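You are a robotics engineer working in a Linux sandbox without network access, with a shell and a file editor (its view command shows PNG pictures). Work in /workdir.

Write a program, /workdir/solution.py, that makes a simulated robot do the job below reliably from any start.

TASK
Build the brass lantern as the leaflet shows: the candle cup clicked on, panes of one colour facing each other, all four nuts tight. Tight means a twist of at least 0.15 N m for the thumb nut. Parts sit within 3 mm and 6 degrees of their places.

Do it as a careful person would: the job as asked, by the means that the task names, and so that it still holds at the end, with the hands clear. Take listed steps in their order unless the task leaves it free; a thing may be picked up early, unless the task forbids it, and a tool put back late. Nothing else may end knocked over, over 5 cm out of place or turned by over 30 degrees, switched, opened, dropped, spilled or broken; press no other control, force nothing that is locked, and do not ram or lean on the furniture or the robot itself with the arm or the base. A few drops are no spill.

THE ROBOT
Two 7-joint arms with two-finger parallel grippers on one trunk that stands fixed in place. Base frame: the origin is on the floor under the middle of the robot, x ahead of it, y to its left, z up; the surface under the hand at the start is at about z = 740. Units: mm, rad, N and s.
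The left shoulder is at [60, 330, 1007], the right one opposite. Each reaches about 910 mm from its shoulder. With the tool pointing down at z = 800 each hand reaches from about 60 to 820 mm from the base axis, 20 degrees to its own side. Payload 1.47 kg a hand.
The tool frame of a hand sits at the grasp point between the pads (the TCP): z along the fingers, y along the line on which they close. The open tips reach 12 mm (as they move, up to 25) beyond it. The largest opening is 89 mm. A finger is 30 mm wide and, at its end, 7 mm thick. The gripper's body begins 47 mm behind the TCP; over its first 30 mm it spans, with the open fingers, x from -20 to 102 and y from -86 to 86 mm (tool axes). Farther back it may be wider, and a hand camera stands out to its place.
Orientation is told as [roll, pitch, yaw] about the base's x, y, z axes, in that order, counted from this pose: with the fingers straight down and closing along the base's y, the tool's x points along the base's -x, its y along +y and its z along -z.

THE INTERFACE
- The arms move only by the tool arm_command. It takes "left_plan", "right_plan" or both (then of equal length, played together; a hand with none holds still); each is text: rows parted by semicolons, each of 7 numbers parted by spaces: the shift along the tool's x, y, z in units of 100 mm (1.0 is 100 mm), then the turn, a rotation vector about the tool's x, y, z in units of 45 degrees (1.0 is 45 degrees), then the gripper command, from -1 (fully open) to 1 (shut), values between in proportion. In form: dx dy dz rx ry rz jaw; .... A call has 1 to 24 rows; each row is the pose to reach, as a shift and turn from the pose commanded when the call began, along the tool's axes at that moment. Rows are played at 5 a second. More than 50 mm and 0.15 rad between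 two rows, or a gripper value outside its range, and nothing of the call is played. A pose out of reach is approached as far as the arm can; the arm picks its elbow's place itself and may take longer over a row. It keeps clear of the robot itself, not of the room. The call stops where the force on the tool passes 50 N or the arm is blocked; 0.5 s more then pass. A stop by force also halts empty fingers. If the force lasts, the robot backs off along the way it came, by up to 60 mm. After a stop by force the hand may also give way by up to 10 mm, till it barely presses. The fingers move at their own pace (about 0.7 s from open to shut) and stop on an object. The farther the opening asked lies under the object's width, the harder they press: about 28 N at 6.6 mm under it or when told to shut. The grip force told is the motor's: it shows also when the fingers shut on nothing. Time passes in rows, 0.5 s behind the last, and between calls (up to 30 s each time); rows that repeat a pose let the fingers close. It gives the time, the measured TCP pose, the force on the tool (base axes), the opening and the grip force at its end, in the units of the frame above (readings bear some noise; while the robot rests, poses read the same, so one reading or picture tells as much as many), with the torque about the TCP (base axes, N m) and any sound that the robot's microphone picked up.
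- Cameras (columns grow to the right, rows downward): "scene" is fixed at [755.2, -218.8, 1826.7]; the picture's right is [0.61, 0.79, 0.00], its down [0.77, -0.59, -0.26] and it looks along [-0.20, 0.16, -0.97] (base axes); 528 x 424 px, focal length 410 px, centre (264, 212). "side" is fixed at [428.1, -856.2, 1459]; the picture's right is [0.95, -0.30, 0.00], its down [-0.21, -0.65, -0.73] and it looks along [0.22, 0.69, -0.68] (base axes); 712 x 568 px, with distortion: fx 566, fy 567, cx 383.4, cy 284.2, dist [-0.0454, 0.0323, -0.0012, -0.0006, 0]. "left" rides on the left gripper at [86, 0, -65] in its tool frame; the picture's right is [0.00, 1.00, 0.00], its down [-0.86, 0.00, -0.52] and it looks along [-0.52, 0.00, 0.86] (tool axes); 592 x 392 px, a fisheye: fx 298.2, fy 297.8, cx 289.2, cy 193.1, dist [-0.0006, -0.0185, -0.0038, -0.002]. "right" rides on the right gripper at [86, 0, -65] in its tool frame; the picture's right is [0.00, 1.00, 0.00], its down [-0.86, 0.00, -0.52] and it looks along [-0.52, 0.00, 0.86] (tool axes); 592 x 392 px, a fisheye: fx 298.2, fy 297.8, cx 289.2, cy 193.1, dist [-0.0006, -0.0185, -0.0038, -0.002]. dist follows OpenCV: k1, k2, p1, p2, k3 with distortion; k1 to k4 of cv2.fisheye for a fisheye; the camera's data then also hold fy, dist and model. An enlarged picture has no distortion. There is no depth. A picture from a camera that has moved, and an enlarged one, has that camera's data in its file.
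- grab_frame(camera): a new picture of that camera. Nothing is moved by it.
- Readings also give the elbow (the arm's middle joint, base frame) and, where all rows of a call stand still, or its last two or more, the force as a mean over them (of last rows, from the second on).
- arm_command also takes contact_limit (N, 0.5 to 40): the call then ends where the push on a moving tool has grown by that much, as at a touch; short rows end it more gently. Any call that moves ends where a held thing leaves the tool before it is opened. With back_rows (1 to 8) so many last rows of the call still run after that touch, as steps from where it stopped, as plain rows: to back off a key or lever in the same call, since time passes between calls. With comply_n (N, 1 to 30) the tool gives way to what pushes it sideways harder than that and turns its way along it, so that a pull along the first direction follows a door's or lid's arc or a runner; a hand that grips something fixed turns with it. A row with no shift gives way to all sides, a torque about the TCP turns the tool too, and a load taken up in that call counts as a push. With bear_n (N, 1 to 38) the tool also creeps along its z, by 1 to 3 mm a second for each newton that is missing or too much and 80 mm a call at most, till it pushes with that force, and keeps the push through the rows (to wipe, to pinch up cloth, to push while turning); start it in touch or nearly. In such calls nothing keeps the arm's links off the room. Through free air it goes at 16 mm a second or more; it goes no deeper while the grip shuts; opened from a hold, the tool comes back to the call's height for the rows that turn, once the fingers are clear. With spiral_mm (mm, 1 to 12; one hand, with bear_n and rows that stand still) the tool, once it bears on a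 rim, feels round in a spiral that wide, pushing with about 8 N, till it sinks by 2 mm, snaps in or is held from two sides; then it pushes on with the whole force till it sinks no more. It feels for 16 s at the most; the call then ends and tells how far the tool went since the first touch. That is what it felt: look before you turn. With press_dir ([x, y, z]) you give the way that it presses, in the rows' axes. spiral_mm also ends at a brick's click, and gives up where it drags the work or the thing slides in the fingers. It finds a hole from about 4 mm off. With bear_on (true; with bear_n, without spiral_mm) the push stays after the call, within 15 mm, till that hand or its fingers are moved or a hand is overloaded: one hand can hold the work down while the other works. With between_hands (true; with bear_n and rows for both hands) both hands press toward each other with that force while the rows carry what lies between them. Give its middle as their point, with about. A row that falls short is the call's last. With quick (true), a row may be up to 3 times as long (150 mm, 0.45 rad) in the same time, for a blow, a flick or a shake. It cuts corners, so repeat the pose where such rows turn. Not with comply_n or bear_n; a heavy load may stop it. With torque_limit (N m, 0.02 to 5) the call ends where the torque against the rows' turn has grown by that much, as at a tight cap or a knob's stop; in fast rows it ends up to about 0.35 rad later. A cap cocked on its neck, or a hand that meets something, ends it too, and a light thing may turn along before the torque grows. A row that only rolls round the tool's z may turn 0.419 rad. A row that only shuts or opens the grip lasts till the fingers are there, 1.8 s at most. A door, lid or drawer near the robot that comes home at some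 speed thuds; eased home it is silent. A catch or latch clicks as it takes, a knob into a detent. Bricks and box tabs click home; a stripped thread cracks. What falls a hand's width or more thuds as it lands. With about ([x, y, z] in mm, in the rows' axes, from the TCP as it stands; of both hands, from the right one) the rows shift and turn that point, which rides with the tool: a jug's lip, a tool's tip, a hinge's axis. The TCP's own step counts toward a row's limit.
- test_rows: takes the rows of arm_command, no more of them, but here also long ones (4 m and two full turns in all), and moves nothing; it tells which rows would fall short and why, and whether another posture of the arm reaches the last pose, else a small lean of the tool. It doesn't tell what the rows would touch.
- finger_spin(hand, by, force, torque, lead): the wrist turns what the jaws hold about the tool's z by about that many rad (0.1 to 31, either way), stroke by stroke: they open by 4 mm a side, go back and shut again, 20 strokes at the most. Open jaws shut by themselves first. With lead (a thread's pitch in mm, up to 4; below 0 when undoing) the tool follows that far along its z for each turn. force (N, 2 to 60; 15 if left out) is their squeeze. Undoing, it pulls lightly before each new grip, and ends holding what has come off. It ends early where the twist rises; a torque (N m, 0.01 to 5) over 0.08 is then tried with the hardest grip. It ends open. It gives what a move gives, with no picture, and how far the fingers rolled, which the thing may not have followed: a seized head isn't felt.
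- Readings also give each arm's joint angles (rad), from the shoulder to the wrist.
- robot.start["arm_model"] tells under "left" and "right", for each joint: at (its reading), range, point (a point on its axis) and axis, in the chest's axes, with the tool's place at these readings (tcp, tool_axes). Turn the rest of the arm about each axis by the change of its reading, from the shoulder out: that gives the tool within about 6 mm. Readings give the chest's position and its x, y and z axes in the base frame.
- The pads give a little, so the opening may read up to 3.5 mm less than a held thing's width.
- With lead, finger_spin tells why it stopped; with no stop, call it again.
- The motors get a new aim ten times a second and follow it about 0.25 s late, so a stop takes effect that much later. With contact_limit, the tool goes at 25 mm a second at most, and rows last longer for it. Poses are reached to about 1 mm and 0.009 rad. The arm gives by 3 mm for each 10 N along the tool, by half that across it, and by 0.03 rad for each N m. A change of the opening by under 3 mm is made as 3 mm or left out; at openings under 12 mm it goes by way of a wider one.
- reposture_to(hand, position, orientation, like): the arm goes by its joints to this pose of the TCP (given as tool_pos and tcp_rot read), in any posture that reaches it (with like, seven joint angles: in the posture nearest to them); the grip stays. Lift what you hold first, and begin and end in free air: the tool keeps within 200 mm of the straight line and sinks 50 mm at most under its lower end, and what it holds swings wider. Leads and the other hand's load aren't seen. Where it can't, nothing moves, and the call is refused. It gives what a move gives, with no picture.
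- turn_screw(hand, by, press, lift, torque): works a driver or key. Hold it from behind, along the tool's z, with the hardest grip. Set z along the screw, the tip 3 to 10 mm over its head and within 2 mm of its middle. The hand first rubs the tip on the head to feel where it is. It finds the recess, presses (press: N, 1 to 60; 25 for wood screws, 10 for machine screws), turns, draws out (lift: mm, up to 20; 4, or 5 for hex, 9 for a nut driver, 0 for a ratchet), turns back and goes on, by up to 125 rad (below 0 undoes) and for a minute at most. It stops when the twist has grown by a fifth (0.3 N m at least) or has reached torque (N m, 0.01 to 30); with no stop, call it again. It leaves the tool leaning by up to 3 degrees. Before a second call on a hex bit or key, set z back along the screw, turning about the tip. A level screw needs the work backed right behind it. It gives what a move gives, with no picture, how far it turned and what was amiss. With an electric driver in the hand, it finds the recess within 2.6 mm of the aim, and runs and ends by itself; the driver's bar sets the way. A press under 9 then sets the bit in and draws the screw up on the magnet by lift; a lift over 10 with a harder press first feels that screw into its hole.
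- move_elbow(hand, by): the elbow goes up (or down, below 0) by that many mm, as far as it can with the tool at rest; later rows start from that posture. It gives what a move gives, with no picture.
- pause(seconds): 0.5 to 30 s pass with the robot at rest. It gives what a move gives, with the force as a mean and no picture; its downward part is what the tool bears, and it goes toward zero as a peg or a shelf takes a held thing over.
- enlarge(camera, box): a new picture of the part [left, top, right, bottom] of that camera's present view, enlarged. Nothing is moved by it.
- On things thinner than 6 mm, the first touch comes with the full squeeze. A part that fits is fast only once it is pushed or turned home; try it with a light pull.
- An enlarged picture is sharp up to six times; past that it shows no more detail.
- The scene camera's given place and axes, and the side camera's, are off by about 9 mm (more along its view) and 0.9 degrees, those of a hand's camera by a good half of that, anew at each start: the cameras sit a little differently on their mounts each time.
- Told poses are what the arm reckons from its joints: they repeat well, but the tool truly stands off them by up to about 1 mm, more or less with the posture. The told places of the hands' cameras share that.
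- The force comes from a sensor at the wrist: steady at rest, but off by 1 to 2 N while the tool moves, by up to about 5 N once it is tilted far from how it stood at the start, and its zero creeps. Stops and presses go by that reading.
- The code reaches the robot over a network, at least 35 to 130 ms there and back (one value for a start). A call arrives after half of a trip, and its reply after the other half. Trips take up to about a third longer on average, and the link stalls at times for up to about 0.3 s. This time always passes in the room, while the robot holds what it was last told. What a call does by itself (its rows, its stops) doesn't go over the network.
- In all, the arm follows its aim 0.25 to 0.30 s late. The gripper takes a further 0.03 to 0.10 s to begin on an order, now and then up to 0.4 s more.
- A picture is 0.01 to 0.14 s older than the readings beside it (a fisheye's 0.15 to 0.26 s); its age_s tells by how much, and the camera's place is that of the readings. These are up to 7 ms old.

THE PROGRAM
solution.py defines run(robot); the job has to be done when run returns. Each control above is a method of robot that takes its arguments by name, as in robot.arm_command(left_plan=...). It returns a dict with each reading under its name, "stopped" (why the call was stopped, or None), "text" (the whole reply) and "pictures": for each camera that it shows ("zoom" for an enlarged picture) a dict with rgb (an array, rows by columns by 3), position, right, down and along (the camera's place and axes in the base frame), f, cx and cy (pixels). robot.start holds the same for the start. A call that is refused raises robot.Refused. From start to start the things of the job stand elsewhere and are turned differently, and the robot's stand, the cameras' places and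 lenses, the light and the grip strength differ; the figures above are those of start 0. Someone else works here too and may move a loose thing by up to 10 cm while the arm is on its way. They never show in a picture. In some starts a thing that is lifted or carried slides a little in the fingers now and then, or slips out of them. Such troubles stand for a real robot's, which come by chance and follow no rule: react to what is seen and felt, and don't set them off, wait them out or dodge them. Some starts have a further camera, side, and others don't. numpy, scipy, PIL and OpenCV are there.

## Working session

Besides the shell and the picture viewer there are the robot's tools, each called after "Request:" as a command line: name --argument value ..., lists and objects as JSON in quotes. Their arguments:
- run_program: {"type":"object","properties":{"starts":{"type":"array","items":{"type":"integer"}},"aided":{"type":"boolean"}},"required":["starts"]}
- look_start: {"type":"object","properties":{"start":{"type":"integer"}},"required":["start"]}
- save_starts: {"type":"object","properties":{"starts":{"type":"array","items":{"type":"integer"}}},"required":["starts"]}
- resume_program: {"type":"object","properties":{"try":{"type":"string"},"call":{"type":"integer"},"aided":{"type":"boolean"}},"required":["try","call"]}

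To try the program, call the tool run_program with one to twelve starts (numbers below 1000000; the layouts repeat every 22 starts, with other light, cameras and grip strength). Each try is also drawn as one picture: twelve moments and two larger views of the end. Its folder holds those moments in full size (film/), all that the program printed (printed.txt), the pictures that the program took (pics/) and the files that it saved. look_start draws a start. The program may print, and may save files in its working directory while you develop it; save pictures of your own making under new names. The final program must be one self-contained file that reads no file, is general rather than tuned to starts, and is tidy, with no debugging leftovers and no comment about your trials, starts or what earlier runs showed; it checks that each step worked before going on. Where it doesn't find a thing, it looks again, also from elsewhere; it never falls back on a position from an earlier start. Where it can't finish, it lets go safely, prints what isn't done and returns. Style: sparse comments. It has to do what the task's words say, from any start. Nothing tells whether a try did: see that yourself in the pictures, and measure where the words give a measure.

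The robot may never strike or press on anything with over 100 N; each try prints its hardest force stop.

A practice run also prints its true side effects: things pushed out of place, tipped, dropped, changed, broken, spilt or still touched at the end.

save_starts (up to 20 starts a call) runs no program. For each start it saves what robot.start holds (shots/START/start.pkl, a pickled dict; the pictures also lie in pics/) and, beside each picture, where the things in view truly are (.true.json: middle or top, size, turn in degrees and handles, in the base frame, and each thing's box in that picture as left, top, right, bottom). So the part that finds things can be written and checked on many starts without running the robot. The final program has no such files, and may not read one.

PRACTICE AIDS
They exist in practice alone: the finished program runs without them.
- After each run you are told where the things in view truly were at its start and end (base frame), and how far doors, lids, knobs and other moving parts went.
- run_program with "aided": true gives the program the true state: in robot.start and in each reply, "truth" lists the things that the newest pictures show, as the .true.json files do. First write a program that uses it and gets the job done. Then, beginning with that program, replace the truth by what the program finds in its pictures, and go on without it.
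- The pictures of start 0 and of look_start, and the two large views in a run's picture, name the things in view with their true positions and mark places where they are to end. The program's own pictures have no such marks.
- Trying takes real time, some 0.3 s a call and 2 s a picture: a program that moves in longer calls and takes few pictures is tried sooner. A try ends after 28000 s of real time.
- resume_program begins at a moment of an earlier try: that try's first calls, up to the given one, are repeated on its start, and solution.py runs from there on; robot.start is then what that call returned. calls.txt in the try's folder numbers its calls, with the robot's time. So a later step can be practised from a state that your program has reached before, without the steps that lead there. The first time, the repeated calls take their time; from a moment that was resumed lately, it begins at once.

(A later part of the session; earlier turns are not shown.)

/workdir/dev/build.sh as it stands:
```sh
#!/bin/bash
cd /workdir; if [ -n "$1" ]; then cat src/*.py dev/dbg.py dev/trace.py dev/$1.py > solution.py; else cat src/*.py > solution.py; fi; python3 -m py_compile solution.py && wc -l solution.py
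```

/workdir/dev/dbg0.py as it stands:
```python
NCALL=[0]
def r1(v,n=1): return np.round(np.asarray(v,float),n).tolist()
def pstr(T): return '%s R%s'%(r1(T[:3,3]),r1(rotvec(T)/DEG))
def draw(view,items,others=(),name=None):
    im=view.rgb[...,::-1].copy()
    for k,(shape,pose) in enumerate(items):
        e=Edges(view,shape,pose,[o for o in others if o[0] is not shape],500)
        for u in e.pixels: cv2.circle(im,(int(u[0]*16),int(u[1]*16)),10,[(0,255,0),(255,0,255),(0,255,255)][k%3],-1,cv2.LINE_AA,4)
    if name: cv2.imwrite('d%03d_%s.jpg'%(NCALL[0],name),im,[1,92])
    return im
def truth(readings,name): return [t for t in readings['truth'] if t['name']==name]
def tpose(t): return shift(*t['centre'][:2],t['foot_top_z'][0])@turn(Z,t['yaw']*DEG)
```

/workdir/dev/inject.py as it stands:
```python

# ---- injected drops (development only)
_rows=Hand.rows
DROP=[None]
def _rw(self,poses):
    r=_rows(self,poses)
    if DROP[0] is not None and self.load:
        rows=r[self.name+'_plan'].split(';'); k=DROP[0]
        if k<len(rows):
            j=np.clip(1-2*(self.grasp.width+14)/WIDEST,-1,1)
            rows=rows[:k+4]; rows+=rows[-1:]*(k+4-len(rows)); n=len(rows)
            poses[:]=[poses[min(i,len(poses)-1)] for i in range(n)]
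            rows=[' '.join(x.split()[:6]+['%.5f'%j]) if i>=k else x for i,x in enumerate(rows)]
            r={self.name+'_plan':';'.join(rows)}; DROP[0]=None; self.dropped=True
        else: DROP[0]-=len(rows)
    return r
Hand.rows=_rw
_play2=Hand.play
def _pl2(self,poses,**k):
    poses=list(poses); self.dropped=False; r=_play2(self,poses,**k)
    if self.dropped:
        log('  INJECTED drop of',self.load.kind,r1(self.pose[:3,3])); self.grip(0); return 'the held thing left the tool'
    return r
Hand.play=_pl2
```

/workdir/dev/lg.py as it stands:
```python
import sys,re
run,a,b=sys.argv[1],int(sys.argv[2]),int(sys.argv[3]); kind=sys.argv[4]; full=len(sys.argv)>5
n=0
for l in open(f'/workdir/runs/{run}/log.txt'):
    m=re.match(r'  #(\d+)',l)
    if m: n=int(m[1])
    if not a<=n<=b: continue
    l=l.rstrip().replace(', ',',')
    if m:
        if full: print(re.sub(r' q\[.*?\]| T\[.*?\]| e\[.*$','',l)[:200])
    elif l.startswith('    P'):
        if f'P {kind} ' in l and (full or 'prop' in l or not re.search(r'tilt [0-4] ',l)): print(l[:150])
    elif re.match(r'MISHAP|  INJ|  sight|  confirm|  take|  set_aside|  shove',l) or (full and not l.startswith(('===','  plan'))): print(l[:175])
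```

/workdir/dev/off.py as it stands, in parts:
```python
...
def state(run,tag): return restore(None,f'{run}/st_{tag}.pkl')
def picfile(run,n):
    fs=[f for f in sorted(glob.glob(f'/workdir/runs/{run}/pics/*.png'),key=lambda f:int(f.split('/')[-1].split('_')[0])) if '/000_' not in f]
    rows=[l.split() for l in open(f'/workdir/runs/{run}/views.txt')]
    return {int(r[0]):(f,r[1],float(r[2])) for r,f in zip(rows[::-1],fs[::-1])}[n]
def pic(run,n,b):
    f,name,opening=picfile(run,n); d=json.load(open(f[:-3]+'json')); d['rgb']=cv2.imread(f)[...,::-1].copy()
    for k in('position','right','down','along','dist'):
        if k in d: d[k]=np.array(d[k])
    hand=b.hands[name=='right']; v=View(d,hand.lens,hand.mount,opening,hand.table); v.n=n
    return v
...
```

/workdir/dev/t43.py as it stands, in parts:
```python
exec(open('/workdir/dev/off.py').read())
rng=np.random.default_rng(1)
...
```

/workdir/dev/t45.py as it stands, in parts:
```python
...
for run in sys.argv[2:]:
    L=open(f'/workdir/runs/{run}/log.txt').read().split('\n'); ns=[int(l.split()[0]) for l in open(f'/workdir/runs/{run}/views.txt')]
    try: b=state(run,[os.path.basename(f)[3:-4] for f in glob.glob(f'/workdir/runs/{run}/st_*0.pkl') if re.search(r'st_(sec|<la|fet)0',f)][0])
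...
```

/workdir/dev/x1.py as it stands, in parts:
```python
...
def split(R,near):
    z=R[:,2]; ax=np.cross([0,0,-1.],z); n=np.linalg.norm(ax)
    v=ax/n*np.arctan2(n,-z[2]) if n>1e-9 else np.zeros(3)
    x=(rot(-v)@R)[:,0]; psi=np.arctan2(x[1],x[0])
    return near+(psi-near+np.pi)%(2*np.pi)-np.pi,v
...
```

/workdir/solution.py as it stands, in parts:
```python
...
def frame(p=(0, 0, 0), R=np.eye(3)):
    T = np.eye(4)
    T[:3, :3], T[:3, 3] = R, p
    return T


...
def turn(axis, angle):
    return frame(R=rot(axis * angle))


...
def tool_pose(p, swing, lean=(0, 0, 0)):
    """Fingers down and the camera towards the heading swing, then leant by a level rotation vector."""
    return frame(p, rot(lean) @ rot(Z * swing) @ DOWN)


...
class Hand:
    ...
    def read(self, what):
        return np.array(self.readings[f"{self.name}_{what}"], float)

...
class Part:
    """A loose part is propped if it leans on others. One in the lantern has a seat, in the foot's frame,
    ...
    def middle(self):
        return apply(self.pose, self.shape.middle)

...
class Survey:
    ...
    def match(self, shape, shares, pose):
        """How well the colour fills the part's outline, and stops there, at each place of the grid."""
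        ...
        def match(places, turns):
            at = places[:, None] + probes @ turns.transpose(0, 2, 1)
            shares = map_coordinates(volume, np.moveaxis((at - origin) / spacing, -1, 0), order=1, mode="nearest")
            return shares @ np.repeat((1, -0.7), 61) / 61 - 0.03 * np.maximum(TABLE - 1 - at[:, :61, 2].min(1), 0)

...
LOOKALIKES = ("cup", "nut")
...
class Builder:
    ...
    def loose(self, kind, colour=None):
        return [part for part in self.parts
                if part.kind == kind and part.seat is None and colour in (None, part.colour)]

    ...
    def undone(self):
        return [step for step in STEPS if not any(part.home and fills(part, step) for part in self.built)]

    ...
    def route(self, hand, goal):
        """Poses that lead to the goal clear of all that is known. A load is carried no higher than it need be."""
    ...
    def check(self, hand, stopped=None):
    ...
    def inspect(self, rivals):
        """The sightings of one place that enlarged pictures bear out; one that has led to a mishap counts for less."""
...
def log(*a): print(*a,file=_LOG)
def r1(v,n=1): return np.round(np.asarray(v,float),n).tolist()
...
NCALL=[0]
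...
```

```bash
cd /workdir; cat > dev/e13.py <<'E'
exec(open('/workdir/dev/inject.py').read())
import os
START=int(os.getcwd().split('start')[-1])
RNG=np.random.default_rng(START+2000)
CHANCE=dict(cup=.12,candle=.15,post=.06,panel=.1,pane=.1,roof=.25,nut=.1)
MOVED=['foot','rack','roof','post','candle','nut','cup',None,None,None,None,None][START%12]
def _offset(b,parts):
    a=RNG.uniform(0,6.28); d=RNG.uniform(40,95)*np.array([np.cos(a),np.sin(a),0])
    if parts[0].middle[0]+d[0]<540: d[0]=abs(d[0])
    T=frame(parts[0].middle+d)@turn(Z,RNG.uniform(-.2,.2))@frame(-parts[0].middle)
    for p in parts: p.pose=T@p.pose
    log('MOVED belief',parts[0].kind,r1(d)); print('moved',parts[0].kind,end='; ')
_ff=Builder.fetch_foot
def fetch_foot(self):
    global MOVED
    if MOVED=='foot': MOVED=None; _offset(self,[self.foot])
    return _ff(self)
Builder.fetch_foot=fetch_foot
_cd=Builder.candidates
def _c2(self):
    global MOVED
    r=_cd(self)
    if r and r[0].kind==MOVED: MOVED=None; _offset(self,[r[0]])
    if r and r[0].kind=='panel' and MOVED=='rack': MOVED=None; _offset(self,self.loose('rack')+self.loose('panel')+self.loose('pane'))
    return r
Builder.candidates=_c2
_pi=Builder.put_in; SEEN=set()
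def _pd(self,part,seats):
    key=len(self.undone)
    if key not in SEEN:
        SEEN.add(key)
        if RNG.random()<CHANCE[part.kind]: DROP[0]=int(RNG.integers(2,18)); log('DROP planned',part.kind,DROP[0])
    try: return _pi(self,part,seats)
    finally: DROP[0]=None
Builder.put_in=_pd
_ms=Builder.measure
def _m2(self,hand): DROP[0]=None; return _ms(self,hand)
Builder.measure=_m2
_w=Builder.recover
def _quiet(self,m):
    import io,contextlib
    if NCALL[0]>950: raise RuntimeError('call cap')
    with contextlib.redirect_stdout(io.StringIO()): return _w(self,m)
Builder.recover=_quiet
_ps=Builder.persist
def _p2(self,*a):
    k=self.undone and self.undone[0].kind
    try: return _ps(self,*a)
    finally:
        if self.tries: print(k,'tries',self.tries,'call',NCALL[0],end='; ')
Builder.persist=_p2
_run=run
def run(robot):
    try: _run(robot)
    except Exception as e:
        log(_tb.format_exc()); print(_tb.format_exc()[-500:])
E
dev/build.sh e13; python3 -m pyflakes solution.py 2>/dev/null | head; rm -rf src_v025; cp -r src src_v025
cat > dev/t51.py <<'E'
exec(open('/workdir/dev/off.py').read())
import re
run='023_start73'
L=open(f'/workdir/runs/{run}/log.txt').read().split('\n'); ns=[int(l.split()[0]) for l in open(f'/workdir/runs/{run}/views.txt')]
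b=state(run,'sec0'); b.parts=[p for p in b.parts if p.kind not in LOOKALIKES]; n=0; cnt=0
for l in L:
    m=re.match(r'  #(\d+)',l)
    if m: n=int(m[1])
    if l.startswith('STEP') or cnt>=7: break
    if l.startswith('  inspect') and ("'cup'" in l or "'nut'" in l):
        cnt+=1; mid=np.array(eval(l[10:l.index(']')+1])); k=ns.index(n+1); vs=[pic(run,x,b) for x in ns[k-2:k+1]]
        b.look_round=lambda *a:vs; p=Part('nut','brass'); p.pose=frame(mid-p.shape.middle); rv=[p]; t=time.time()
        got=b.inspect(rv); print(mid,[(q.kind,round(float(q.score),2)) for q in rv],[q.kind for q in got],'%.1fs'%(time.time()-t))
b=state(run,'sec0'); h=b.hands[0]
try: b.check(h,'force')
except Mishap as e: print(e,e.part and e.part.kind)
print(len(b.route(h,tool_pose((600,-100,900),0))))
E
python3 dev/t51.py
```

```text
2478 solution.pyTraceback (most recent call last):
  File "/workdir/dev/t51.py", line 5, in <module>
    b=state(run,'sec0'); b.parts=[p for p in b.parts if p.kind not in LOOKALIKES]; n=0; cnt=0
  File "<string>", line 42, in state
  File "<string>", line 18, in restore
FileNotFoundError: [Errno 2] No such file or directory: '/workdir/runs/023_start73/st_sec0.pkl'
```

```bash
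cd /workdir; sed -i "s/'sec0'/'<la0'/g" dev/t51.py; python3 dev/t51.py
```

```text
[ 598. -528.  755.] [('nut', 0.58), ('cup', 0.2)] ['nut'] 1.0s
[ 791. -385.  755.] [('nut', 0.58), ('cup', 0.2)] ['nut'] 1.1s
[ 526. -200.  765.] [('nut', 0.15), ('cup', 0.46)] ['cup'] 1.0s
[ 577. -442.  764.] [('nut', 0.59), ('cup', 0.26)] ['nut'] 1.1s
[ 561. -285.  768.] [('nut', 0.51), ('cup', 0.17)] ['nut'] 1.0s
[ 894. -340.  760.] [('nut', -0.05), ('cup', 0.01)] [] 1.0s
[ 544. -277.  769.] [('nut', 0.51), ('cup', 0.16)] ['nut'] 1.0s
the left hand was stopped: force pane
23
```

Request:
run_program --starts '[74,75,76,77,78,79,80,81,82,83,84,85]' --aided true

```text
start 74: the program ran to its end; ended at 1954 s after 562 calls; force stops 0; side effects: none; picture: runs/025_start74/film.png
truly, at the start (base frame, mm): lantern foot middle [702.0, 4.0, 816.0], turned 145.0 degrees; short candle middle [604.0, -188.0, 779.0], turned -75.0 degrees; corner post middle [720.0, -243.0, 804.0], turned -90.0 degrees; pierced panel middle [555.0, 209.0, 767.0], turned -96.0 degrees; orange pane middle [565.0, 329.0, 785.0], turned -96.0 degrees; corner post middle [720.0, -177.0, 804.0], turned -90.0 degrees; pierced panel middle [621.0, 203.0, 767.0], turned -96.0 degrees; blue pane middle [634.0, 322.0, 785.0], turned -96.0 degrees; corner post middle [650.0, -177.0, 804.0], turned -90.0 degrees; pierced panel middle [687.0, 196.0, 767.0], turned -96.0 degrees; orange pane middle [697.0, 316.0, 785.0], turned -96.0 degrees; corner post middle [650.0, -243.0, 804.0], turned -90.0 degrees; pierced panel middle [753.0, 190.0, 767.0], turned -96.0 degrees; blue pane middle [762.0, 310.0, 785.0], turned -96.0 degrees; domed roof middle [669.0, -390.0, 786.0], turned -176.0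 degrees; candle cup middle [553.0, -204.0, 762.0], turned -92.0 degrees
truly, at the end (base frame, mm): lantern foot middle [568.0, 2.0, 816.0], turned 144.0 degrees; short candle middle [568.0, 2.0, 806.0], turned -37.0 degrees; corner post middle [498.0, -9.0, 819.0], turned -36.0 degrees; pierced panel middle [528.0, 31.0, 782.0], turned 53.0 degrees; orange pane middle [538.0, -38.0, 836.0], turned 143.0 degrees; corner post middle [579.0, -68.0, 819.0], turned -36.0 degrees; pierced panel middle [538.0, -38.0, 782.0], turned -37.0 degrees; blue pane middle [528.0, 32.0, 836.0], turned -126.0 degrees; corner post middle [638.0, 12.0, 819.0], turned -37.0 degrees; pierced panel middle [608.0, -28.0, 782.0], turned 54.0 degrees; orange pane middle [598.0, 43.0, 836.0], turned 143.0 degrees; corner post middle [558.0, 72.0, 819.0], turned -36.0 degrees; pierced panel middle [598.0, 42.0, 782.0], turned 143.0 degrees; blue pane middle [608.0, -27.0, 836.0], turned -126.0 degrees; domed roof middle [568.0, 2.0, 911.0], turned -126.0 degrees; candle cup middle [568.0, 2.0, 778.0], turned -98.0 degrees
moved roof; roof tries 1 call 406; nut tries 1 call 536; The lantern is built.

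start 75: the program ran to its end; ended at 2363 s after 728 calls; force stops 0; side effects: none; picture: runs/025_start75/film.png
truly, at the start (base frame, mm): lantern foot middle [736.0, -9.0, 816.0], turned 173.0 degrees; short candle middle [603.0, -170.0, 779.0], turned -79.0 degrees; corner post middle [720.0, -243.0, 804.0], turned -90.0 degrees; pierced panel middle [549.0, 172.0, 767.0], turned -87.0 degrees; orange pane middle [541.0, 292.0, 785.0], turned -87.0 degrees; corner post middle [720.0, -177.0, 804.0], turned -90.0 degrees; pierced panel middle [615.0, 176.0, 767.0], turned -87.0 degrees; blue pane middle [610.0, 296.0, 785.0], turned -87.0 degrees; corner post middle [650.0, -177.0, 804.0], turned -90.0 degrees; pierced panel middle [681.0, 179.0, 767.0], turned -87.0 degrees; orange pane middle [672.0, 299.0, 785.0], turned -87.0 degrees; corner post middle [650.0, -243.0, 804.0], turned -90.0 degrees; pierced panel middle [747.0, 183.0, 767.0], turned -87.0 degrees; blue pane middle [738.0, 303.0, 785.0], turned -87.0 degrees; domed roof middle [707.0, -417.0, 786.0], turned -150.0 degrees; candle cup middle [523.0, -244.0, 762.0], turned 119.0 degrees
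truly, at the end (base frame, mm): lantern foot middle [573.0, -19.0, 816.0], turned 142.0 degrees; short candle middle [573.0, -19.0, 806.0], turned -58.0 degrees; corner post middle [502.0, -28.0, 819.0], turned -38.0 degrees; pierced panel middle [533.0, 12.0, 782.0], turned -128.0 degrees; orange pane middle [541.0, -58.0, 836.0], turned -38.0 degrees; corner post middle [581.0, -90.0, 819.0], turned -39.0 degrees; pierced panel middle [541.0, -59.0, 782.0], turned -38.0 degrees; blue pane middle [533.0, 12.0, 836.0], turned -128.0 degrees; corner post middle [643.0, -11.0, 819.0], turned -38.0 degrees; pierced panel middle [612.0, -50.0, 782.0], turned -128.0 degrees; orange pane middle [603.0, 20.0, 836.0], turned -38.0 degrees; corner post middle [564.0, 51.0, 819.0], turned -39.0 degrees; pierced panel middle [603.0, 20.0, 782.0], turned -38.0 degrees; blue pane middle [613.0, -50.0, 836.0], turned 52.0 degrees; domed roof middle [573.0, -19.0, 911.0], turned -129.0 degrees; candle cup middle [573.0, -19.0, 778.0], turned 141.0 degrees
candle tries 1 call 142; moved post; post tries 1 call 182; pane tries 2 call 403; nut tries 2 call 604; nut tries 1 call 726; The lantern is built.

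start 76: the program ran to its end; ended at 2425 s after 681 calls; force stops 0; side effects: none; picture: runs/025_start76/film.png
truly, at the start (base frame, mm): lantern foot middle [712.0, -20.0, 816.0], turned -74.0 degrees; short candle middle [609.0, -155.0, 779.0], turned -70.0 degrees; corner post middle [720.0, -243.0, 804.0], turned -90.0 degrees; pierced panel middle [542.0, 196.0, 767.0], turned -86.0 degrees; orange pane middle [531.0, 315.0, 785.0], turned -86.0 degrees; corner post middle [720.0, -177.0, 804.0], turned -90.0 degrees; pierced panel middle [608.0, 201.0, 767.0], turned -86.0 degrees; blue pane middle [600.0, 320.0, 785.0], turned -86.0 degrees; corner post middle [650.0, -177.0, 804.0], turned -90.0 degrees; pierced panel middle [674.0, 206.0, 767.0], turned -86.0 degrees; orange pane middle [663.0, 325.0, 785.0], turned -86.0 degrees; corner post middle [650.0, -243.0, 804.0], turned -90.0 degrees; pierced panel middle [739.0, 211.0, 767.0], turned -86.0 degrees; blue pane middle [728.0, 331.0, 785.0], turned -86.0 degrees; domed roof middle [645.0, -376.0, 786.0], turned -98.0 degrees; candle cup middle [560.0, -180.0, 762.0], turned -90.0 degrees
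truly, at the end (base frame, mm): lantern foot middle [565.0, -9.0, 816.0], turned -70.0 degrees; short candle middle [565.0, -9.0, 806.0], turned -36.0 degrees; corner post middle [501.0, 21.0, 819.0], turned -72.0 degrees; pierced panel middle [548.0, 38.0, 782.0], turned -160.0 degrees; orange pane middle [519.0, -26.0, 836.0], turned -70.0 degrees; corner post middle [535.0, -73.0, 819.0], turned -73.0 degrees; pierced panel middle [518.0, -26.0, 782.0], turned -70.0 degrees; blue pane middle [548.0, 38.0, 836.0], turned 20.0 degrees; corner post middle [629.0, -40.0, 819.0], turned -71.0 degrees; pierced panel middle [583.0, -56.0, 782.0], turned 20.0 degrees; orange pane middle [612.0, 7.0, 836.0], turned -70.0 degrees; corner post middle [596.0, 55.0, 819.0], turned -70.0 degrees; pierced panel middle [612.0, 8.0, 782.0], turned -70.0 degrees; blue pane middle [583.0, -56.0, 836.0], turned 20.0 degrees; domed roof middle [566.0, -9.0, 911.0], turned -71.0 degrees; candle cup middle [565.0, -9.0, 778.0], turned -85.0 degrees
moved candle; candle tries 1 call 132; pane tries 1 call 382; roof tries 1 call 445; nut tries 2 call 548; nut tries 1 call 595; The lantern is built.

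start 77: the simulator could not run this start; take another

start 78: the simulator could not run this start; take another

start 79: the program ran to its end; ended at 2121 s after 583 calls; force stops 0; side effects: none; picture: runs/025_start79/film.png
truly, at the start (base frame, mm): lantern foot middle [742.0, 8.0, 816.0], turned -174.0 degrees; short candle middle [572.0, -240.0, 779.0], turned -91.0 degrees; corner post middle [732.0, -249.0, 804.0], turned -91.0 degrees; pierced panel middle [550.0, 202.0, 767.0], turned -92.0 degrees; orange pane middle [552.0, 322.0, 785.0], turned -92.0 degrees; corner post middle [734.0, -183.0, 804.0], turned -91.0 degrees; pierced panel middle [616.0, 200.0, 767.0], turned -92.0 degrees; blue pane middle [622.0, 320.0, 785.0], turned -92.0 degrees; corner post middle [664.0, -181.0, 804.0], turned -91.0 degrees; pierced panel middle [682.0, 198.0, 767.0], turned -92.0 degrees; orange pane middle [684.0, 318.0, 785.0], turned -92.0 degrees; corner post middle [662.0, -247.0, 804.0], turned -91.0 degrees; pierced panel middle [748.0, 196.0, 767.0], turned -92.0 degrees; blue pane middle [750.0, 316.0, 785.0], turned -92.0 degrees; domed roof middle [694.0, -390.0, 786.0], turned -91.0 degrees; candle cup middle [565.0, -161.0, 762.0], turned 141.0 degrees
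truly, at the end (base frame, mm): lantern foot middle [572.0, 3.0, 816.0], turned -146.0 degrees; short candle middle [572.0, 3.0, 806.0], turned -72.0 degrees; corner post middle [502.0, 17.0, 819.0], turned -55.0 degrees; pierced panel middle [544.0, 44.0, 782.0], turned 34.0 degrees; orange pane middle [530.0, -25.0, 836.0], turned 124.0 degrees; corner post middle [558.0, -67.0, 819.0], turned -57.0 degrees; pierced panel middle [531.0, -25.0, 782.0], turned -56.0 degrees; blue pane middle [544.0, 45.0, 836.0], turned -146.0 degrees; corner post middle [641.0, -11.0, 819.0], turned -56.0 degrees; pierced panel middle [600.0, -38.0, 782.0], turned 34.0 degrees; orange pane middle [614.0, 31.0, 836.0], turned 124.0 degrees; corner post middle [585.0, 72.0, 819.0], turned -55.0 degrees; pierced panel middle [613.0, 32.0, 782.0], turned -56.0 degrees; blue pane middle [600.0, -39.0, 836.0], turned -146.0 degrees; domed roof middle [571.0, 3.0, 911.0], turned -146.0 degrees; candle cup middle [572.0, 3.0, 778.0], turned 147.0 degrees
roof tries 1 call 398; nut tries 1 call 451; The lantern is built.

start 80: the program ran to its end; ended at 2137 s after 810 calls; force stops 0; side effects: lamp pane2 is still touched; picture: runs/025_start80/film.png
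truly, at the start (base frame, mm): lantern foot middle [671.0, -1.0, 816.0], turned -2.0 degrees; short candle middle [566.0, -243.0, 779.0], turned -87.0 degrees; corner post middle [727.0, -240.0, 804.0], turned -87.0 degrees; pierced panel middle [550.0, 193.0, 767.0], turned -94.0 degrees; orange pane middle [558.0, 313.0, 785.0], turned -94.0 degrees; corner post middle [723.0, -174.0, 804.0], turned -87.0 degrees; pierced panel middle [616.0, 188.0, 767.0], turned -94.0 degrees; blue pane middle [627.0, 307.0, 785.0], turned -94.0 degrees; corner post middle [653.0, -177.0, 804.0], turned -87.0 degrees; pierced panel middle [682.0, 183.0, 767.0], turned -94.0 degrees; orange pane middle [690.0, 303.0, 785.0], turned -94.0 degrees; corner post middle [657.0, -243.0, 804.0], turned -87.0 degrees; pierced panel middle [748.0, 178.0, 767.0], turned -94.0 degrees; blue pane middle [756.0, 297.0, 785.0], turned -94.0 degrees; domed roof middle [718.0, -493.0, 784.0], turned 80.0 degrees; candle cup middle [526.0, -192.0, 762.0], turned -40.0 degrees
truly, at the end (base frame, mm): lantern foot middle [569.0, -2.0, 816.0], turned -30.0 degrees; short candle middle [569.0, -2.0, 806.0], turned -57.0 degrees; corner post middle [551.0, 66.0, 819.0], turned -31.0 degrees; pierced panel middle [594.0, 41.0, 782.0], turned -30.0 degrees; orange pane middle [525.0, 22.0, 836.0], turned 59.0 degrees; corner post middle [500.0, -20.0, 819.0], turned 59.0 degrees; pierced panel middle [526.0, 23.0, 782.0], turned -120.0 degrees; blue pane middle [594.0, 40.0, 836.0], turned 150.0 degrees; corner post middle [586.0, -70.0, 819.0], turned -30.0 degrees; pierced panel middle [544.0, -46.0, 782.0], turned -30.0 degrees; orange pane middle [332.0, 430.0, 994.0], turned 30.0 degrees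; corner post middle [637.0, 16.0, 819.0], turned -30.0 degrees; pierced panel middle [611.0, -27.0, 782.0], turned -120.0 degrees; blue pane middle [757.0, 297.0, 785.0], turned -94.0 degrees; domed roof middle [718.0, -493.0, 784.0], turned 80.0 degrees; candle cup middle [569.0, -2.0, 778.0], turned 6.0 degrees
cup tries 1 call 149; post tries 1 call 262; panel tries 1 call 385; pane tries 19 call 633; Gave up: no grasp suits the pane.
pane tries 19 call 806; Gave up: no grasp suits the pane.
Not fitted: pane, pane, roof, nut, nut, nut, nut.

start 81: the simulator could not run this start; take another

start 82: the simulator could not run this start; take another

start 83: the program ran to its end; ended at 3115 s after 1047 calls; force stops 0; side effects: none; picture: runs/025_start83/film.png
truly, at the start (base frame, mm): lantern foot middle [720.0, 49.0, 816.0], turned 87.0 degrees; short candle middle [557.0, -172.0, 779.0], turned -92.0 degrees; corner post middle [717.0, -181.0, 804.0], turned -92.0 degrees; pierced panel middle [554.0, 262.0, 767.0], turned -93.0 degrees; orange pane middle [560.0, 382.0, 785.0], turned -93.0 degrees; corner post middle [719.0, -115.0, 804.0], turned -92.0 degrees; pierced panel middle [620.0, 259.0, 767.0], turned -93.0 degrees; blue pane middle [629.0, 378.0, 785.0], turned -93.0 degrees; corner post middle [649.0, -113.0, 804.0], turned -92.0 degrees; pierced panel middle [686.0, 255.0, 767.0], turned -93.0 degrees; orange pane middle [691.0, 375.0, 785.0], turned -93.0 degrees; corner post middle [647.0, -179.0, 804.0], turned -92.0 degrees; pierced panel middle [752.0, 251.0, 767.0], turned -93.0 degrees; blue pane middle [757.0, 371.0, 785.0], turned -93.0 degrees; domed roof middle [675.0, -391.0, 786.0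], turned -155.0 degrees; candle cup middle [509.0, -101.0, 759.0], turned -172.0 degrees
truly, at the end (base frame, mm): lantern foot middle [572.0, 24.0, 816.0], turned 65.0 degrees; short candle middle [572.0, 24.0, 806.0], turned -71.0 degrees; corner post middle [506.0, -1.0, 819.0], turned -25.0 degrees; pierced panel middle [526.0, 44.0, 782.0], turned -115.0 degrees; orange pane middle [593.0, 70.0, 836.0], turned -25.0 degrees; corner post middle [597.0, -42.0, 819.0], turned -25.0 degrees; pierced panel middle [551.0, -22.0, 782.0], turned -24.0 degrees; blue pane middle [527.0, 44.0, 836.0], turned 65.0 degrees; corner post middle [639.0, 49.0, 819.0], turned -27.0 degrees; pierced panel middle [618.0, 4.0, 782.0], turned -114.0 degrees; orange pane middle [551.0, -22.0, 836.0], turned 156.0 degrees; corner post middle [548.0, 90.0, 819.0], turned -23.0 degrees; pierced panel middle [594.0, 70.0, 782.0], turned 156.0 degrees; blue pane middle [617.0, 3.0, 836.0], turned 65.0 degrees; domed roof middle [573.0, 25.0, 911.0], turned -114.0 degrees; candle cup middle [572.0, 24.0, 778.0], turned -166.0 degrees
pane tries 1 call 324; pane tries 2 call 420; pane tries 7 call 617; nut tries 1 call 890; nut tries 1 call 1047; elf.fit_next)
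    ~~~~~~~~~~~~^^^^^^^^^^^^^^^
  File "solution.py", line 2470, in _p2
    try: return _ps(self,*a)
                ~~~^^^^^^^^^
  File "solution.py", line 2302, in g
    try: r=f(self,*a,**k)
           ~^^^^^^^^^^^^^
  File "solution.py", line 2210, in persist
    self.recover(trouble)
    ~~~~~~~~~~~~^^^^^^^^^
  File "solution.py", line 2464, in _quiet
    if NCALL[0]>950: raise RuntimeError('call cap')
                     ^^^^^^^^^^^^^^^^^^^^^^^^^^^^^^
RuntimeError: call cap

start 84: the simulator could not run this start; take another

start 85: the program ran to its end; ended at 1632 s after 627 calls; force stops 0; side effects: none; picture: runs/025_start85/film.png
truly, at the start (base frame, mm): lantern foot middle [743.0, -16.0, 816.0], turned 160.0 degrees; short candle middle [602.0, -178.0, 779.0], turned 3.0 degrees; corner post middle [724.0, -239.0, 804.0], turned -91.0 degrees; pierced panel middle [553.0, 202.0, 767.0], turned -96.0 degrees; orange pane middle [564.0, 322.0, 785.0], turned -96.0 degrees; corner post middle [725.0, -173.0, 804.0], turned -91.0 degrees; pierced panel middle [619.0, 196.0, 767.0], turned -96.0 degrees; blue pane middle [633.0, 315.0, 785.0], turned -96.0 degrees; corner post middle [655.0, -172.0, 804.0], turned -91.0 degrees; pierced panel middle [685.0, 189.0, 767.0], turned -96.0 degrees; orange pane middle [695.0, 308.0, 785.0], turned -96.0 degrees; corner post middle [654.0, -238.0, 804.0], turned -91.0 degrees; pierced panel middle [750.0, 182.0, 767.0], turned -96.0 degrees; blue pane middle [761.0, 302.0, 785.0], turned -96.0 degrees; domed roof middle [736.0, -367.0, 786.0], turned 27.0 degrees; candle cup middle [512.0, -147.0, 759.0], turned -97.0 degrees
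truly, at the end (base frame, mm): lantern foot middle [569.0, 2.0, 816.0], turned 146.0 degrees; short candle middle [569.0, 2.0, 806.0], turned 58.0 degrees; corner post middle [500.0, -11.0, 819.0], turned -35.0 degrees; pierced panel middle [527.0, 29.0, 782.0], turned 56.0 degrees; orange pane middle [541.0, -40.0, 836.0], turned 146.0 degrees; corner post middle [582.0, -68.0, 819.0], turned -34.0 degrees; pierced panel middle [540.0, -40.0, 782.0], turned -34.0 degrees; blue pane middle [528.0, 30.0, 836.0], turned -124.0 degrees; corner post middle [638.0, 15.0, 819.0], turned -33.0 degrees; pierced panel middle [610.0, -27.0, 782.0], turned 56.0 degrees; orange pane middle [697.0, 308.0, 785.0], turned -96.0 degrees; corner post middle [556.0, 71.0, 819.0], turned -34.0 degrees; pierced panel middle [597.0, 43.0, 782.0], turned 145.0 degrees; blue pane middle [598.0, 43.0, 836.0], turned 145.0 degrees; domed roof middle [736.0, -367.0, 786.0], turned 27.0 degrees; candle cup middle [569.0, 2.0, 778.0], turned -102.0 degrees
moved rack; panel tries 1 call 269; pane tries 19 call 625; Gave up: no pane is to be found.
Not fitted: pane, roof, nut, nut, nut, nut.
```

```bash
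cd /workdir; for s in 77 78 81 82 84; do ls runs/025_start$s 2>/dev/null | wc -l; tail -n 2 runs/025_start$s/log.txt | cut -c1-200; grep "=== saved" runs/025_start$s/log.txt | tail -1; done; for s in 74 75 76 79 80 83 85; do grep "=== saved" runs/025_start$s/log.txt | tail -1; done; dmesg 2>/dev/null | tail -5; free -m
```

```text
55
  rack score 0.50 step [1.5, -1.4, -0.2] [0.0, -0.0, -0.12] doubt [0.06, 0.1, 0.17]
  sight panel [552.5, 190.5, 748.8] R[-0.2, -0.2, 87.5] scores [0.81] truth d[1.4, -1.6, -0.2] yaw -92.0 tilt 0 z[749.0, 785.0]
=== saved fit6 call 203 time 474.5 real 1316 cpu 91 rss 447
36
  plan right candle [568.0, -103.2, 753.3] None 3.3s
  plan left candle [568.0, -103.2, 753.3] None 0.3s
=== saved reg178 call 178 time 475.4 real 1215 cpu 98 rss 461
15
  #79 221s/373 r arm_c n14  -> [628.7, -272.3, 905.5] F[0.2, 0.0, -0.3] T[0.0, 0.01, 0.0] op29.5/0.1 q[0.2, 0.3, -0.1, 1.8, 0.1, 0.9, -0.5]  e[-1.2, 0.8, -1.2][-0.32, 0.16, 0.33]
  #80 224s/377 r arm_c n14  -> [638.6, 41.9, 947.9] F[0.1, 0.5, -0.3] T[-0.08, 0.0, 0.0] op29.5/0.1 q[0.7, 0.7, -0.1, 1.2, 0.0, 1.1, 0.4]  e[-1.7, 0.5, -1.9][-0.04, 0.09, 0.19]
=== saved fet0 call 78 time 217.4 real 369 cpu 28 rss 406
9
  #55 169s/282 r arm_c n21  -> [598.5, -291.8, 914.4] F[-0.4, -0.1, 0.1] T[0.0, -0.06, -0.01] op88.7/0.1 q[0.7, 0.1, -0.6, 2.2, 0.1, 0.5, -0.1]  e[0.3, -0.2, 0.0][0.01, -0.11, 0.02]
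  #57 174s/289 r arm_c n21  -> [610.9, -267.9, 913.5] F[0.0, 0.1, 0.1] T[-0.02, 0.0, -0.01] op88.7/0.1 q[0.4, 0.3, -0.4, 1.8, 0.4, 1.0, -1.5]  e[-0.1, -0.0, 0.7][-0.06, -0.1, -0.1]
=== saved reg31 call 31 time 83.5 real 133 cpu 3 rss 210
35
  #163 462s/1156 r arm_c n21  -> [755.6, -175.0, 912.7] F[-0.4, 0.1, 0.5] T[-0.02, -0.05, -0.01] op88.9/0.1 q[0.1, 1.0, 0.0, 0.7, 0.1, 1.4, -1.3]  e[0.2, -0.3, -0.1][0.11, 0.15, -0.23]
  inspect [858.0, -170.0, 753.0] [('candle', '', 0.45, 0.17, 't90')] truth d[284.4, -125.8, -41.3] yaw -99.0 tilt 0 z[764.0, 824.0]
=== saved reg157 call 157 time 428.9 real 1123 cpu 87 rss 395
=== saved sta19 call 560 time 1945.1 real 4046 cpu 158 rss 468
=== saved sta19 call 726 time 2354.1 real 4459 cpu 201 rss 461
=== saved sta19 call 679 time 2415.7 real 4362 cpu 198 rss 512
=== saved sta19 call 581 time 2111.7 real 4332 cpu 161 rss 485
=== saved sta12 call 806 time 2128.9 real 3947 cpu 195 rss 606
=== saved reg1020 call 1020 time 3017.2 real 4660 cpu 299 rss 466
=== saved sta13 call 625 time 1624.0 real 2889 cpu 235 rss 476
               total        used        free      shared  buff/cache   available
Mem:            3984         388        3366          13         475        3596
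Swap:              0           0           0
```

```bash
cd /workdir; for s in 74 75 76 79 80 83 85; do echo == $s; grep -E "^MISHAP|INJECTED|MOVED|HANDOVER (post|fail)" runs/025_start$s/log.txt | cut -c1-130 | head -34; done
```

```text
== 74
MOVED belief roof [-13.4, 53.2, 0.0]
MISHAP 375 try 1 the roof is not where it was
MISHAP 483 try 1 the nut is not where it was
== 75
MISHAP 128 try 1 the candle didn't go in
MOVED belief post [-41.8, 52.5, 0.0]
MISHAP 144 try 1 the post is not where it was
MISHAP 340 try 1 the pane slipped out of the fingers
MISHAP 365 try 2 the pane slipped out of the fingers
HANDOVER fail 383 pane ['left', 'right'] [634.3, 294.6, 764.0] truth d[-0.7, -0.4, -0.0] yaw -87.0 tilt 90 z[762.0, 765.0]
HANDOVER post 420 pane ['left', 'right'] [572.0, 157.5, 826.4] truth d[-3.0, -0.5, -0.6] yaw -148.0 tilt 125 z[794.0, 860.0]
MISHAP 496 try 1 the nut slipped out of the fingers
MISHAP 535 try 2 the nut slipped out of the fingers
  INJECTED drop of nut [609.0, -537.9, 832.3]
MISHAP 672 try 1 the nut slipped out of the fingers
== 76
MOVED belief candle [88.4, 1.3, 0.0]
MISHAP 97 try 1 the candle is not where it was
  INJECTED drop of pane [631.1, 137.0, 882.2]
MISHAP 327 try 1 the pane slipped out of the fingers
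HANDOVER post 366 pane ['left', 'right'] [564.7, 170.6, 909.1] truth d[-0.3, -1.4, 0.1] yaw 24.0 tilt 45 z[866.0, 952.0]
MISHAP 413 try 1 the fingers missed the roof
MISHAP 455 try 1 the nut's pose is unclear
MISHAP 484 try 2 the nut's pose is unclear
MISHAP 579 try 1 the nut didn't go in
== 79
  INJECTED drop of roof [603.7, -105.2, 993.7]
MISHAP 364 try 1 the roof slipped out of the fingers
  INJECTED drop of nut [601.4, -288.3, 834.8]
MISHAP 407 try 1 the nut slipped out of the fingers
== 80
  INJECTED drop of cup [523.8, -192.2, 824.5]
MISHAP 104 try 1 the cup slipped out of the fingers
  INJECTED drop of post [619.9, -105.4, 1027.2]
MISHAP 226 try 1 the post slipped out of the fingers
  INJECTED drop of panel [622.2, -10.2, 962.2]
MISHAP 334 try 1 the panel slipped out of the fingers
HANDOVER post 369 panel ['right', 'left'] [628.6, 176.7, 869.5] truth d[-1.4, -0.3, -0.5] yaw 174.0 tilt 135 z[845.0, 895.0]
  INJECTED drop of pane [671.4, 217.0, 872.0]
MISHAP 440 try 1 the pane slipped out of the fingers
HANDOVER fail 470 pane ['right', 'left'] [566.1, 177.2, 830.3] truth d[-0.9, -0.8, 0.3] yaw 34.0 tilt 133 z[794.0, 866.0]
MISHAP 470 try 2 no grasp suits the pane
HANDOVER fail 479 pane ['right', 'left'] [568.4, 194.4, 883.7] truth d[0.4, -1.6, -0.3] yaw 84.0 tilt 89 z[863.0, 905.0]
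MISHAP 479 try 3 no grasp suits the pane
HANDOVER fail 489 pane ['right', 'left'] [570.3, 212.1, 883.6] truth d[0.3, -1.9, -0.4] yaw 86.0 tilt 89 z[863.0, 904.0]
MISHAP 489 try 4 no grasp suits the pane
HANDOVER fail 498 pane ['right', 'left'] [572.1, 229.6, 883.9] truth d[0.1, -1.4, -0.1] yaw 88.0 tilt 89 z[863.0, 905.0]
MISHAP 498 try 5 no grasp suits the pane
HANDOVER fail 507 pane ['right', 'left'] [573.0, 247.5, 884.0] truth d[0.0, -1.5, 0.0] yaw 90.0 tilt 89 z[863.0, 905.0]
MISHAP 507 try 6 no grasp suits the pane
HANDOVER fail 516 pane ['right', 'left'] [573.6, 265.1, 883.2] truth d[0.6, -1.9, 0.2] yaw 92.0 tilt 89 z[863.0, 904.0]
MISHAP 516 try 7 no grasp suits the pane
MISHAP 525 try 8 no grasp suits the pane
HANDOVER fail 534 pane ['right', 'left'] [572.1, 301.1, 883.5] truth d[0.1, -1.9, -0.5] yaw 96.0 tilt 89 z[863.0, 904.0]
MISHAP 534 try 9 no grasp suits the pane
HANDOVER fail 543 pane ['right', 'left'] [571.1, 318.8, 883.4] truth d[1.1, -1.2, 0.4] yaw 98.0 tilt 89 z[862.0, 904.0]
MISHAP 543 try 10 no grasp suits the pane
HANDOVER fail 552 pane ['right', 'left'] [568.8, 336.4, 883.9] truth d[0.8, -1.6, -0.1] yaw 100.0 tilt 89 z[863.0, 905.0]
MISHAP 552 try 11 no grasp suits the pane
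HANDOVER fail 561 pane ['right', 'left'] [566.1, 353.4, 883.4] truth d[1.1, -1.6, 0.4] yaw 101.0 tilt 89 z[862.0, 904.0]
MISHAP 561 try 12 no grasp suits the pane
HANDOVER fail 570 pane ['right', 'left'] [562.8, 371.2, 883.9] truth d[0.8, -0.8, -0.1] yaw 104.0 tilt 89 z[863.0, 905.0]
MISHAP 570 try 13 no grasp suits the pane
HANDOVER fail 579 pane ['right', 'left'] [559.1, 388.6, 883.8] truth d[1.1, -1.4, -0.2] yaw 106.0 tilt 89 z[863.0, 905.0]
MISHAP 579 try 14 no grasp suits the pane
== 83
  INJECTED drop of pane [559.3, 309.4, 872.9]
MISHAP 286 try 1 the pane slipped out of the fingers
MISHAP 353 try 1 the pane slipped out of the fingers
MISHAP 380 try 2 the pane slipped out of the fingers
HANDOVER fail 420 pane ['left', 'right'] [513.2, 376.4, 749.1] truth d[2.2, -0.6, 2.1] yaw -95.0 tilt 99 z[739.0, 754.0]
MISHAP 425 try 1 the pane had to be pushed free
HANDOVER fail 442 pane ['left', 'right'] [518.5, 386.9, 748.3] truth d[-0.5, 0.9, 0.3] yaw -93.0 tilt 101 z[739.0, 756.0]
MISHAP 446 try 2 the pane had to be pushed free
HANDOVER fail 466 pane ['left', 'right'] [518.8, 386.8, 748.4] truth d[-0.2, 0.8, 0.4] yaw -93.0 tilt 101 z[739.0, 756.0]
MISHAP 470 try 3 the pane had to be pushed free
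MISHAP 493 try 4 the pane had to be pushed free
HANDOVER fail 513 pane ['left', 'right'] [518.9, 386.8, 748.4] truth d[-1.1, -0.2, 0.4] yaw -93.0 tilt 101 z[739.0, 756.0]
MISHAP 517 try 5 the pane had to be pushed free
HANDOVER fail 535 pane ['left', 'right'] [518.9, 387.0, 748.3] truth d[-1.1, 0.0, 0.3] yaw -93.0 tilt 101 z[739.0, 756.0]
MISHAP 539 try 6 the pane had to be pushed free
MISHAP 564 try 7 the pane had to be pushed free
HANDOVER post 600 pane ['left', 'right'] [630.9, 204.5, 867.1] truth d[-1.1, 0.5, 1.1] yaw 147.0 tilt 135 z[830.0, 902.0]
  INJECTED drop of nut [589.1, -366.1, 834.9]
MISHAP 664 try 1 the nut slipped out of the fingers
== 85
MOVED belief rack [53.0, 35.7, 0.0]
MISHAP 188 try 1 the rack is not where it was
MISHAP 462 try 1 no pane is to be found
MISHAP 528 try 2 no pane is to be found
MISHAP 589 try 3 no pane is to be found
MISHAP 625 try 4 no pane is to be found
MISHAP 625 try 5 no pane is to be found
MISHAP 625 try 6 no pane is to be found
MISHAP 625 try 7 no pane is to be found
MISHAP 625 try 8 no pane is to be found
MISHAP 625 try 9 no pane is to be found
MISHAP 625 try 10 no pane is to be found
MISHAP 625 try 11 no pane is to be found
MISHAP 625 try 12 no pane is to be found
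MISHAP 625 try 13 no pane is to be found
MISHAP 625 try 14 no pane is to be found
MISHAP 625 try 15 no pane is to be found
MISHAP 625 try 16 no pane is to be found
MISHAP 625 try 17 no pane is to be found
MISHAP 625 try 18 no pane is to be found
MISHAP 625 try 19 no pane is to be found
```

```bash
cd /workdir; python3 dev/lg.py 025_start80 455 481 pane f | cut -c1-220; grep -n "plan .* pane" runs/025_start80/log.txt | sed -n '8,30p' | cut -c1-260
```

```text
  #455 1118s/2341 l arm_c n21  -> [701.0,221.6,914.7] F[0.8,1.4,-1.2] op88.8/0.1 
  #457 1124s/2345 l arm_c n21  -> [719.1,241.6,912.5] F[0.6,0.1,-0.7] op88.8/0.0 
  inspect [707.0,220.0,765.0] [('pane','p',1.03,0.72,'t90'),('pane','p',1.03,0.72,'t90'),('pane','p',1.03,0.72,'t90'),('pane','p',1.03,0.72,'t90'),('pane','p',1.02,0.72,'t90')
  register post 26.0s
    P pane blue  [757.0,296.4,785.0] 0.66 tilt 0 truth d[-0.0,-0.6,0.0] yaw -94.0 tilt 0 z[749.0,821.0]
    P pane orange propped [707.1,220.4,764.5] 0.72 tilt 90 truth d[0.1,-0.6,0.5] yaw -136.0 tilt 90 z[762.0,765.0]
    missing []
  !! take no grasp suits the pane
HANDOVER pre 458 pane ['right','left'] [707.1,220.4,764.5] truth d[0.1,-0.6,0.5] yaw -136.0 tilt 90 z[762.0,765.0]
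  #459 1134s/2355 l arm_c n23  -> [693.3,211.5,874.7] F[0.7,0.2,-1.5] op88.8/0.0 
  #460 1139s/2358 l arm_c n22  -> [674.1,187.9,840.0] F[0.8,0.5,-1.4] op88.8/0.2 
  sight pane [682.4,246.6,764.4] R[85.1,34.9,34.4] scores [0.72] truth d[0.5,-0.2,0.3] yaw -136.0 tilt 90 z[762.0,765.0]
  #462 1140s/2360 l arm_c n2  -> [678.2,192.5,825.2] F[1.0,1.0,-1.2] op88.8/0.0 
  #463 1144s/2362 l arm_c n8 {'contact_limit': 4} -> [688.0,202.1,787.3] F[1.1,0.4,-1.5] op88.8/0.1 
  feel -> -0.632597454466335 1.7s
  #464 1145s/2363 l arm_c n5 {'contact_limit': 3} -> [689.8,203.0,775.7] F[0.8,0.3,-1.8] op88.8/0.0 
  feel -> -0.13853972863344158 1.2s
  #465 1146s/2364 l arm_c n2  -> [688.3,201.5,780.9] F[0.8,0.4,-1.7] op88.8/0.0 
  #466 1148s/2365 l arm_c n1  -> [688.3,201.3,781.0] F[0.9,0.4,-1.6] op72.4/27.6 
  close_in -> None 6.1s
  take -> ('left','[-19.8,36.5,24.8] R[20.3,-116.2,116.2]') 15.8s
  #467 1150s/2367 l arm_c n4  -> [688.4,201.0,816.4] F[1.1,0.4,-1.9] op72.4/27.6 
  #468 1157s/2373 l arm_c n24  -> [633.1,201.0,870.5] F[0.6,0.7,-0.6] op72.4/28.1 
  #469 1162s/2377 l arm_c n24  -> [580.8,201.7,847.5] F[0.9,1.0,-0.3] op72.4/27.3 
  load score [0.61,0.73] step [-1.74,0.02,0.25] [1.01,-0.99,-1.08] doubt [0.27,0.13,0.25] [0.18,0.11,0.18]
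  !! hand_over the pane has shifted in the fingers
HANDOVER fail 470 pane ['right','left'] [566.1,177.2,830.3] truth d[-0.9,-0.8,0.3] yaw 34.0 tilt 133 z[794.0,866.0]
  !! take no grasp suits the pane
  !! set_aside no grasp suits the pane
MISHAP 470 try 2 no grasp suits the pane
  #471 1169s/2385 l arm_c n20  -> [564.5,170.6,869.0] F[0.3,0.9,-0.2] op72.4/27.8 
  #472 1174s/2389 l arm_c n20  -> [549.8,144.4,910.4] F[0.3,0.0,-0.8] op72.4/27.9 
  #474 1179s/2394 l arm_c n18  -> [571.4,170.3,913.9] F[0.5,0.5,-0.9] op72.4/28.2 
  #476 1184s/2399 l arm_c n20  -> [574.1,179.9,914.5] F[0.8,1.0,-1.8] op72.4/27.4 
  #478 1189s/2404 l arm_c n18  -> [570.1,213.7,910.6] F[0.7,-0.4,-1.0] op72.4/27.4 
  lantern [568.0,-2.4,741.7] R[-0.1,0.0,-30.6] score 0.54 step [0.5,0.4,1.1] [-0.12,-0.03,-0.21] truth d[-1.4,-0.3,0.6] yaw -30.0 tilt 0 z[740.0,892.0]
  register post 0.4s
    P pane blue  [757.9,295.7,785.0] 0.63 tilt 2 truth d[0.9,-1.3,-0.0] yaw -94.0 tilt 0 z[749.0,821.0]
    P pane orange  [568.4,194.4,883.7] 0.72 tilt 89 truth d[0.4,-1.6,-0.3] yaw 84.0 tilt 89 z[863.0,905.0]
    missing []
  !! take no grasp suits the pane
HANDOVER pre 479 pane ['right','left'] [568.4,194.4,883.7] truth d[0.4,-1.6,-0.3] yaw 84.0 tilt 89 z[863.0,905.0]
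  !! take no grasp suits the pane
  !! hand_over no grasp suits the pane
HANDOVER fail 479 pane ['right','left'] [568.4,194.4,883.7] truth d[0.4,-1.6,-0.3] yaw 84.0 tilt 89 z[863.0,905.0]
  !! take no grasp suits the pane
  !! set_aside no grasp suits the pane
MISHAP 479 try 3 no grasp suits the pane
  #480 1194s/2411 r arm_c n19  -> [350.3,-440.1,1019.6] F[-0.8,-0.2,1.0] op18.9/0.1 
  #481 1200s/2415 l arm_c n22  -> [561.5,186.0,910.7] F[0.5,0.0,-0.7] op72.4/28.1 
526:  plan right panel [747.7, 176.9, 767.0] None 0.0s
573:  plan left panel [659.4, 81.5, 746.9] None 0.0s
574:  plan left panel [659.4, 81.5, 746.9] None 0.0s
575:  plan right panel [659.4, 81.5, 746.9] None 0.0s
576:  plan right panel [659.4, 81.5, 746.9] None 0.0s
579:  plan left panel [659.4, 81.5, 746.9] None 0.0s
580:  plan left panel [659.4, 81.5, 746.9] None 0.0s
581:  plan right panel [659.4, 81.5, 746.9] None 0.0s
582:  plan right panel [659.4, 81.5, 746.9] None 0.0s
583:  plan left panel [659.4, 81.5, 746.9] ('cost 1.33', '[29.2, -29.5, 18.0] R[-89.0, -15.7, 15.7]', 52, 'pick', [75.45, 0.97, 1.42, 0.3], [-0.08, -0.23, -0.97], 'place', [70.42, 1.04, 1.15, 0.4], [0.06, -0.34, -0.94]) 0.0s
584:  plan left panel [659.4, 81.5, 746.9] ('cost 1.41', '[29.2, 29.5, 18.0] R[89.0, -15.7, -15.7]', 52, 'pick', [75.45, 0.97, 1.42, 0.3], [-0.08, -0.23, -0.97], 'place', [70.42, 1.04, 1.15, 0.4], [0.06, -0.34, -0.94]) 0.0s
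585:  plan right panel [659.4, 81.5, 746.9] None 0.0s
586:  plan right panel [659.4, 81.5, 746.9] None 0.0s
599:  plan right panel [688.7, 132.2, 830.0] None 0.3s
600:  plan right panel [568.7, 177.2, 830.0] None 0.5s
601:  plan right panel [628.7, 177.2, 870.0] ('cost 1.53', '[-13.0, 0.0, 48.6] R[180.0, 0.0, 0.0]', 33, 'pick', [113.04, 0.41, 0.09, 1.15], [0.24, 0.66, -0.71], 'place', [103.45, 0.94, 0.55, 0.0], [0.0, -0.0, -1.0]) 0.3s
605:  plan right panel [628.6, 176.7, 869.5] ('cost 1.61', '[-13.0, 0.0, 48.6] R[180.0, 0.0, 0.0]', 33, 'pick', [114.54, 0.4, 0.09, 1.16], [0.25, 0.66, -0.71], 'place', [103.45, 0.94, 0.55, 0.0], [0.0, -0.0, -1.0]) 0.3s
615:  plan right panel [628.6, 176.7, 869.5] ('cost 0.40', '[-13.0, 0.0, 48.6] R[180.0, 0.0, 0.0]', 19, 'pick', [114.54, 0.4, 0.09, 1.16], [0.25, 0.66, -0.71], 'place', [103.45, 0.94, 0.55, 0.0], [0.0, -0.0, -1.0]) 0.0s
644:  plan left pane [559.9, 312.3, 785.0] ('cost 0.18', '[0.0, 0.0, 72.6] R[180.0, 0.0, 0.0]', 33, 'pick', [220.34, 0.73, 1.53, 0.0], [0.0, 0.0, -1.0], 'place', [155.06, 0.94, -1.52, 0.0], [-0.0, -0.0, -1.0]) 0.3s
645:  plan right pane [559.9, 312.3, 785.0] ('cost 1.32', '[-6.3, 0.0, 70.9] R[173.9, 0.0, 46.6]', 33, 'pick', [9.19, 0.82, 0.88, 0.43], [0.04, 0.5, -0.87], 'place', [242.27, 0.29, 0.92, 0.79], [0.25, 0.43, -0.87]) 0.0s
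686:  plan left pane [625.7, 307.1, 785.0] ('cost 0.13', '[0.0, 0.0, 72.6] R[180.0, 0.0, 0.0]', 33, 'pick', [154.99, 0.83, 1.53, 0.0], [0.0, 0.0, -1.0], 'place', [106.03, 1.03, -0.04, 0.0], [-0.0, -0.0, -1.0]) 0.1s
687:  plan right pane [625.7, 307.1, 785.0] None 0.1s
726:  plan left pane [691.5, 301.8, 785.0] ('cost 0.22', '[0.0, 0.0, 72.6] R[180.0, 0.0, 0.0]', 33, 'pick', [89.49, 0.97, 1.54, 0.0], [0.0, 0.0, -1.0], 'place', [58.15, 1.15, -1.53, 0.0], [0.0, -0.0, -1.0]) 0.2s
```

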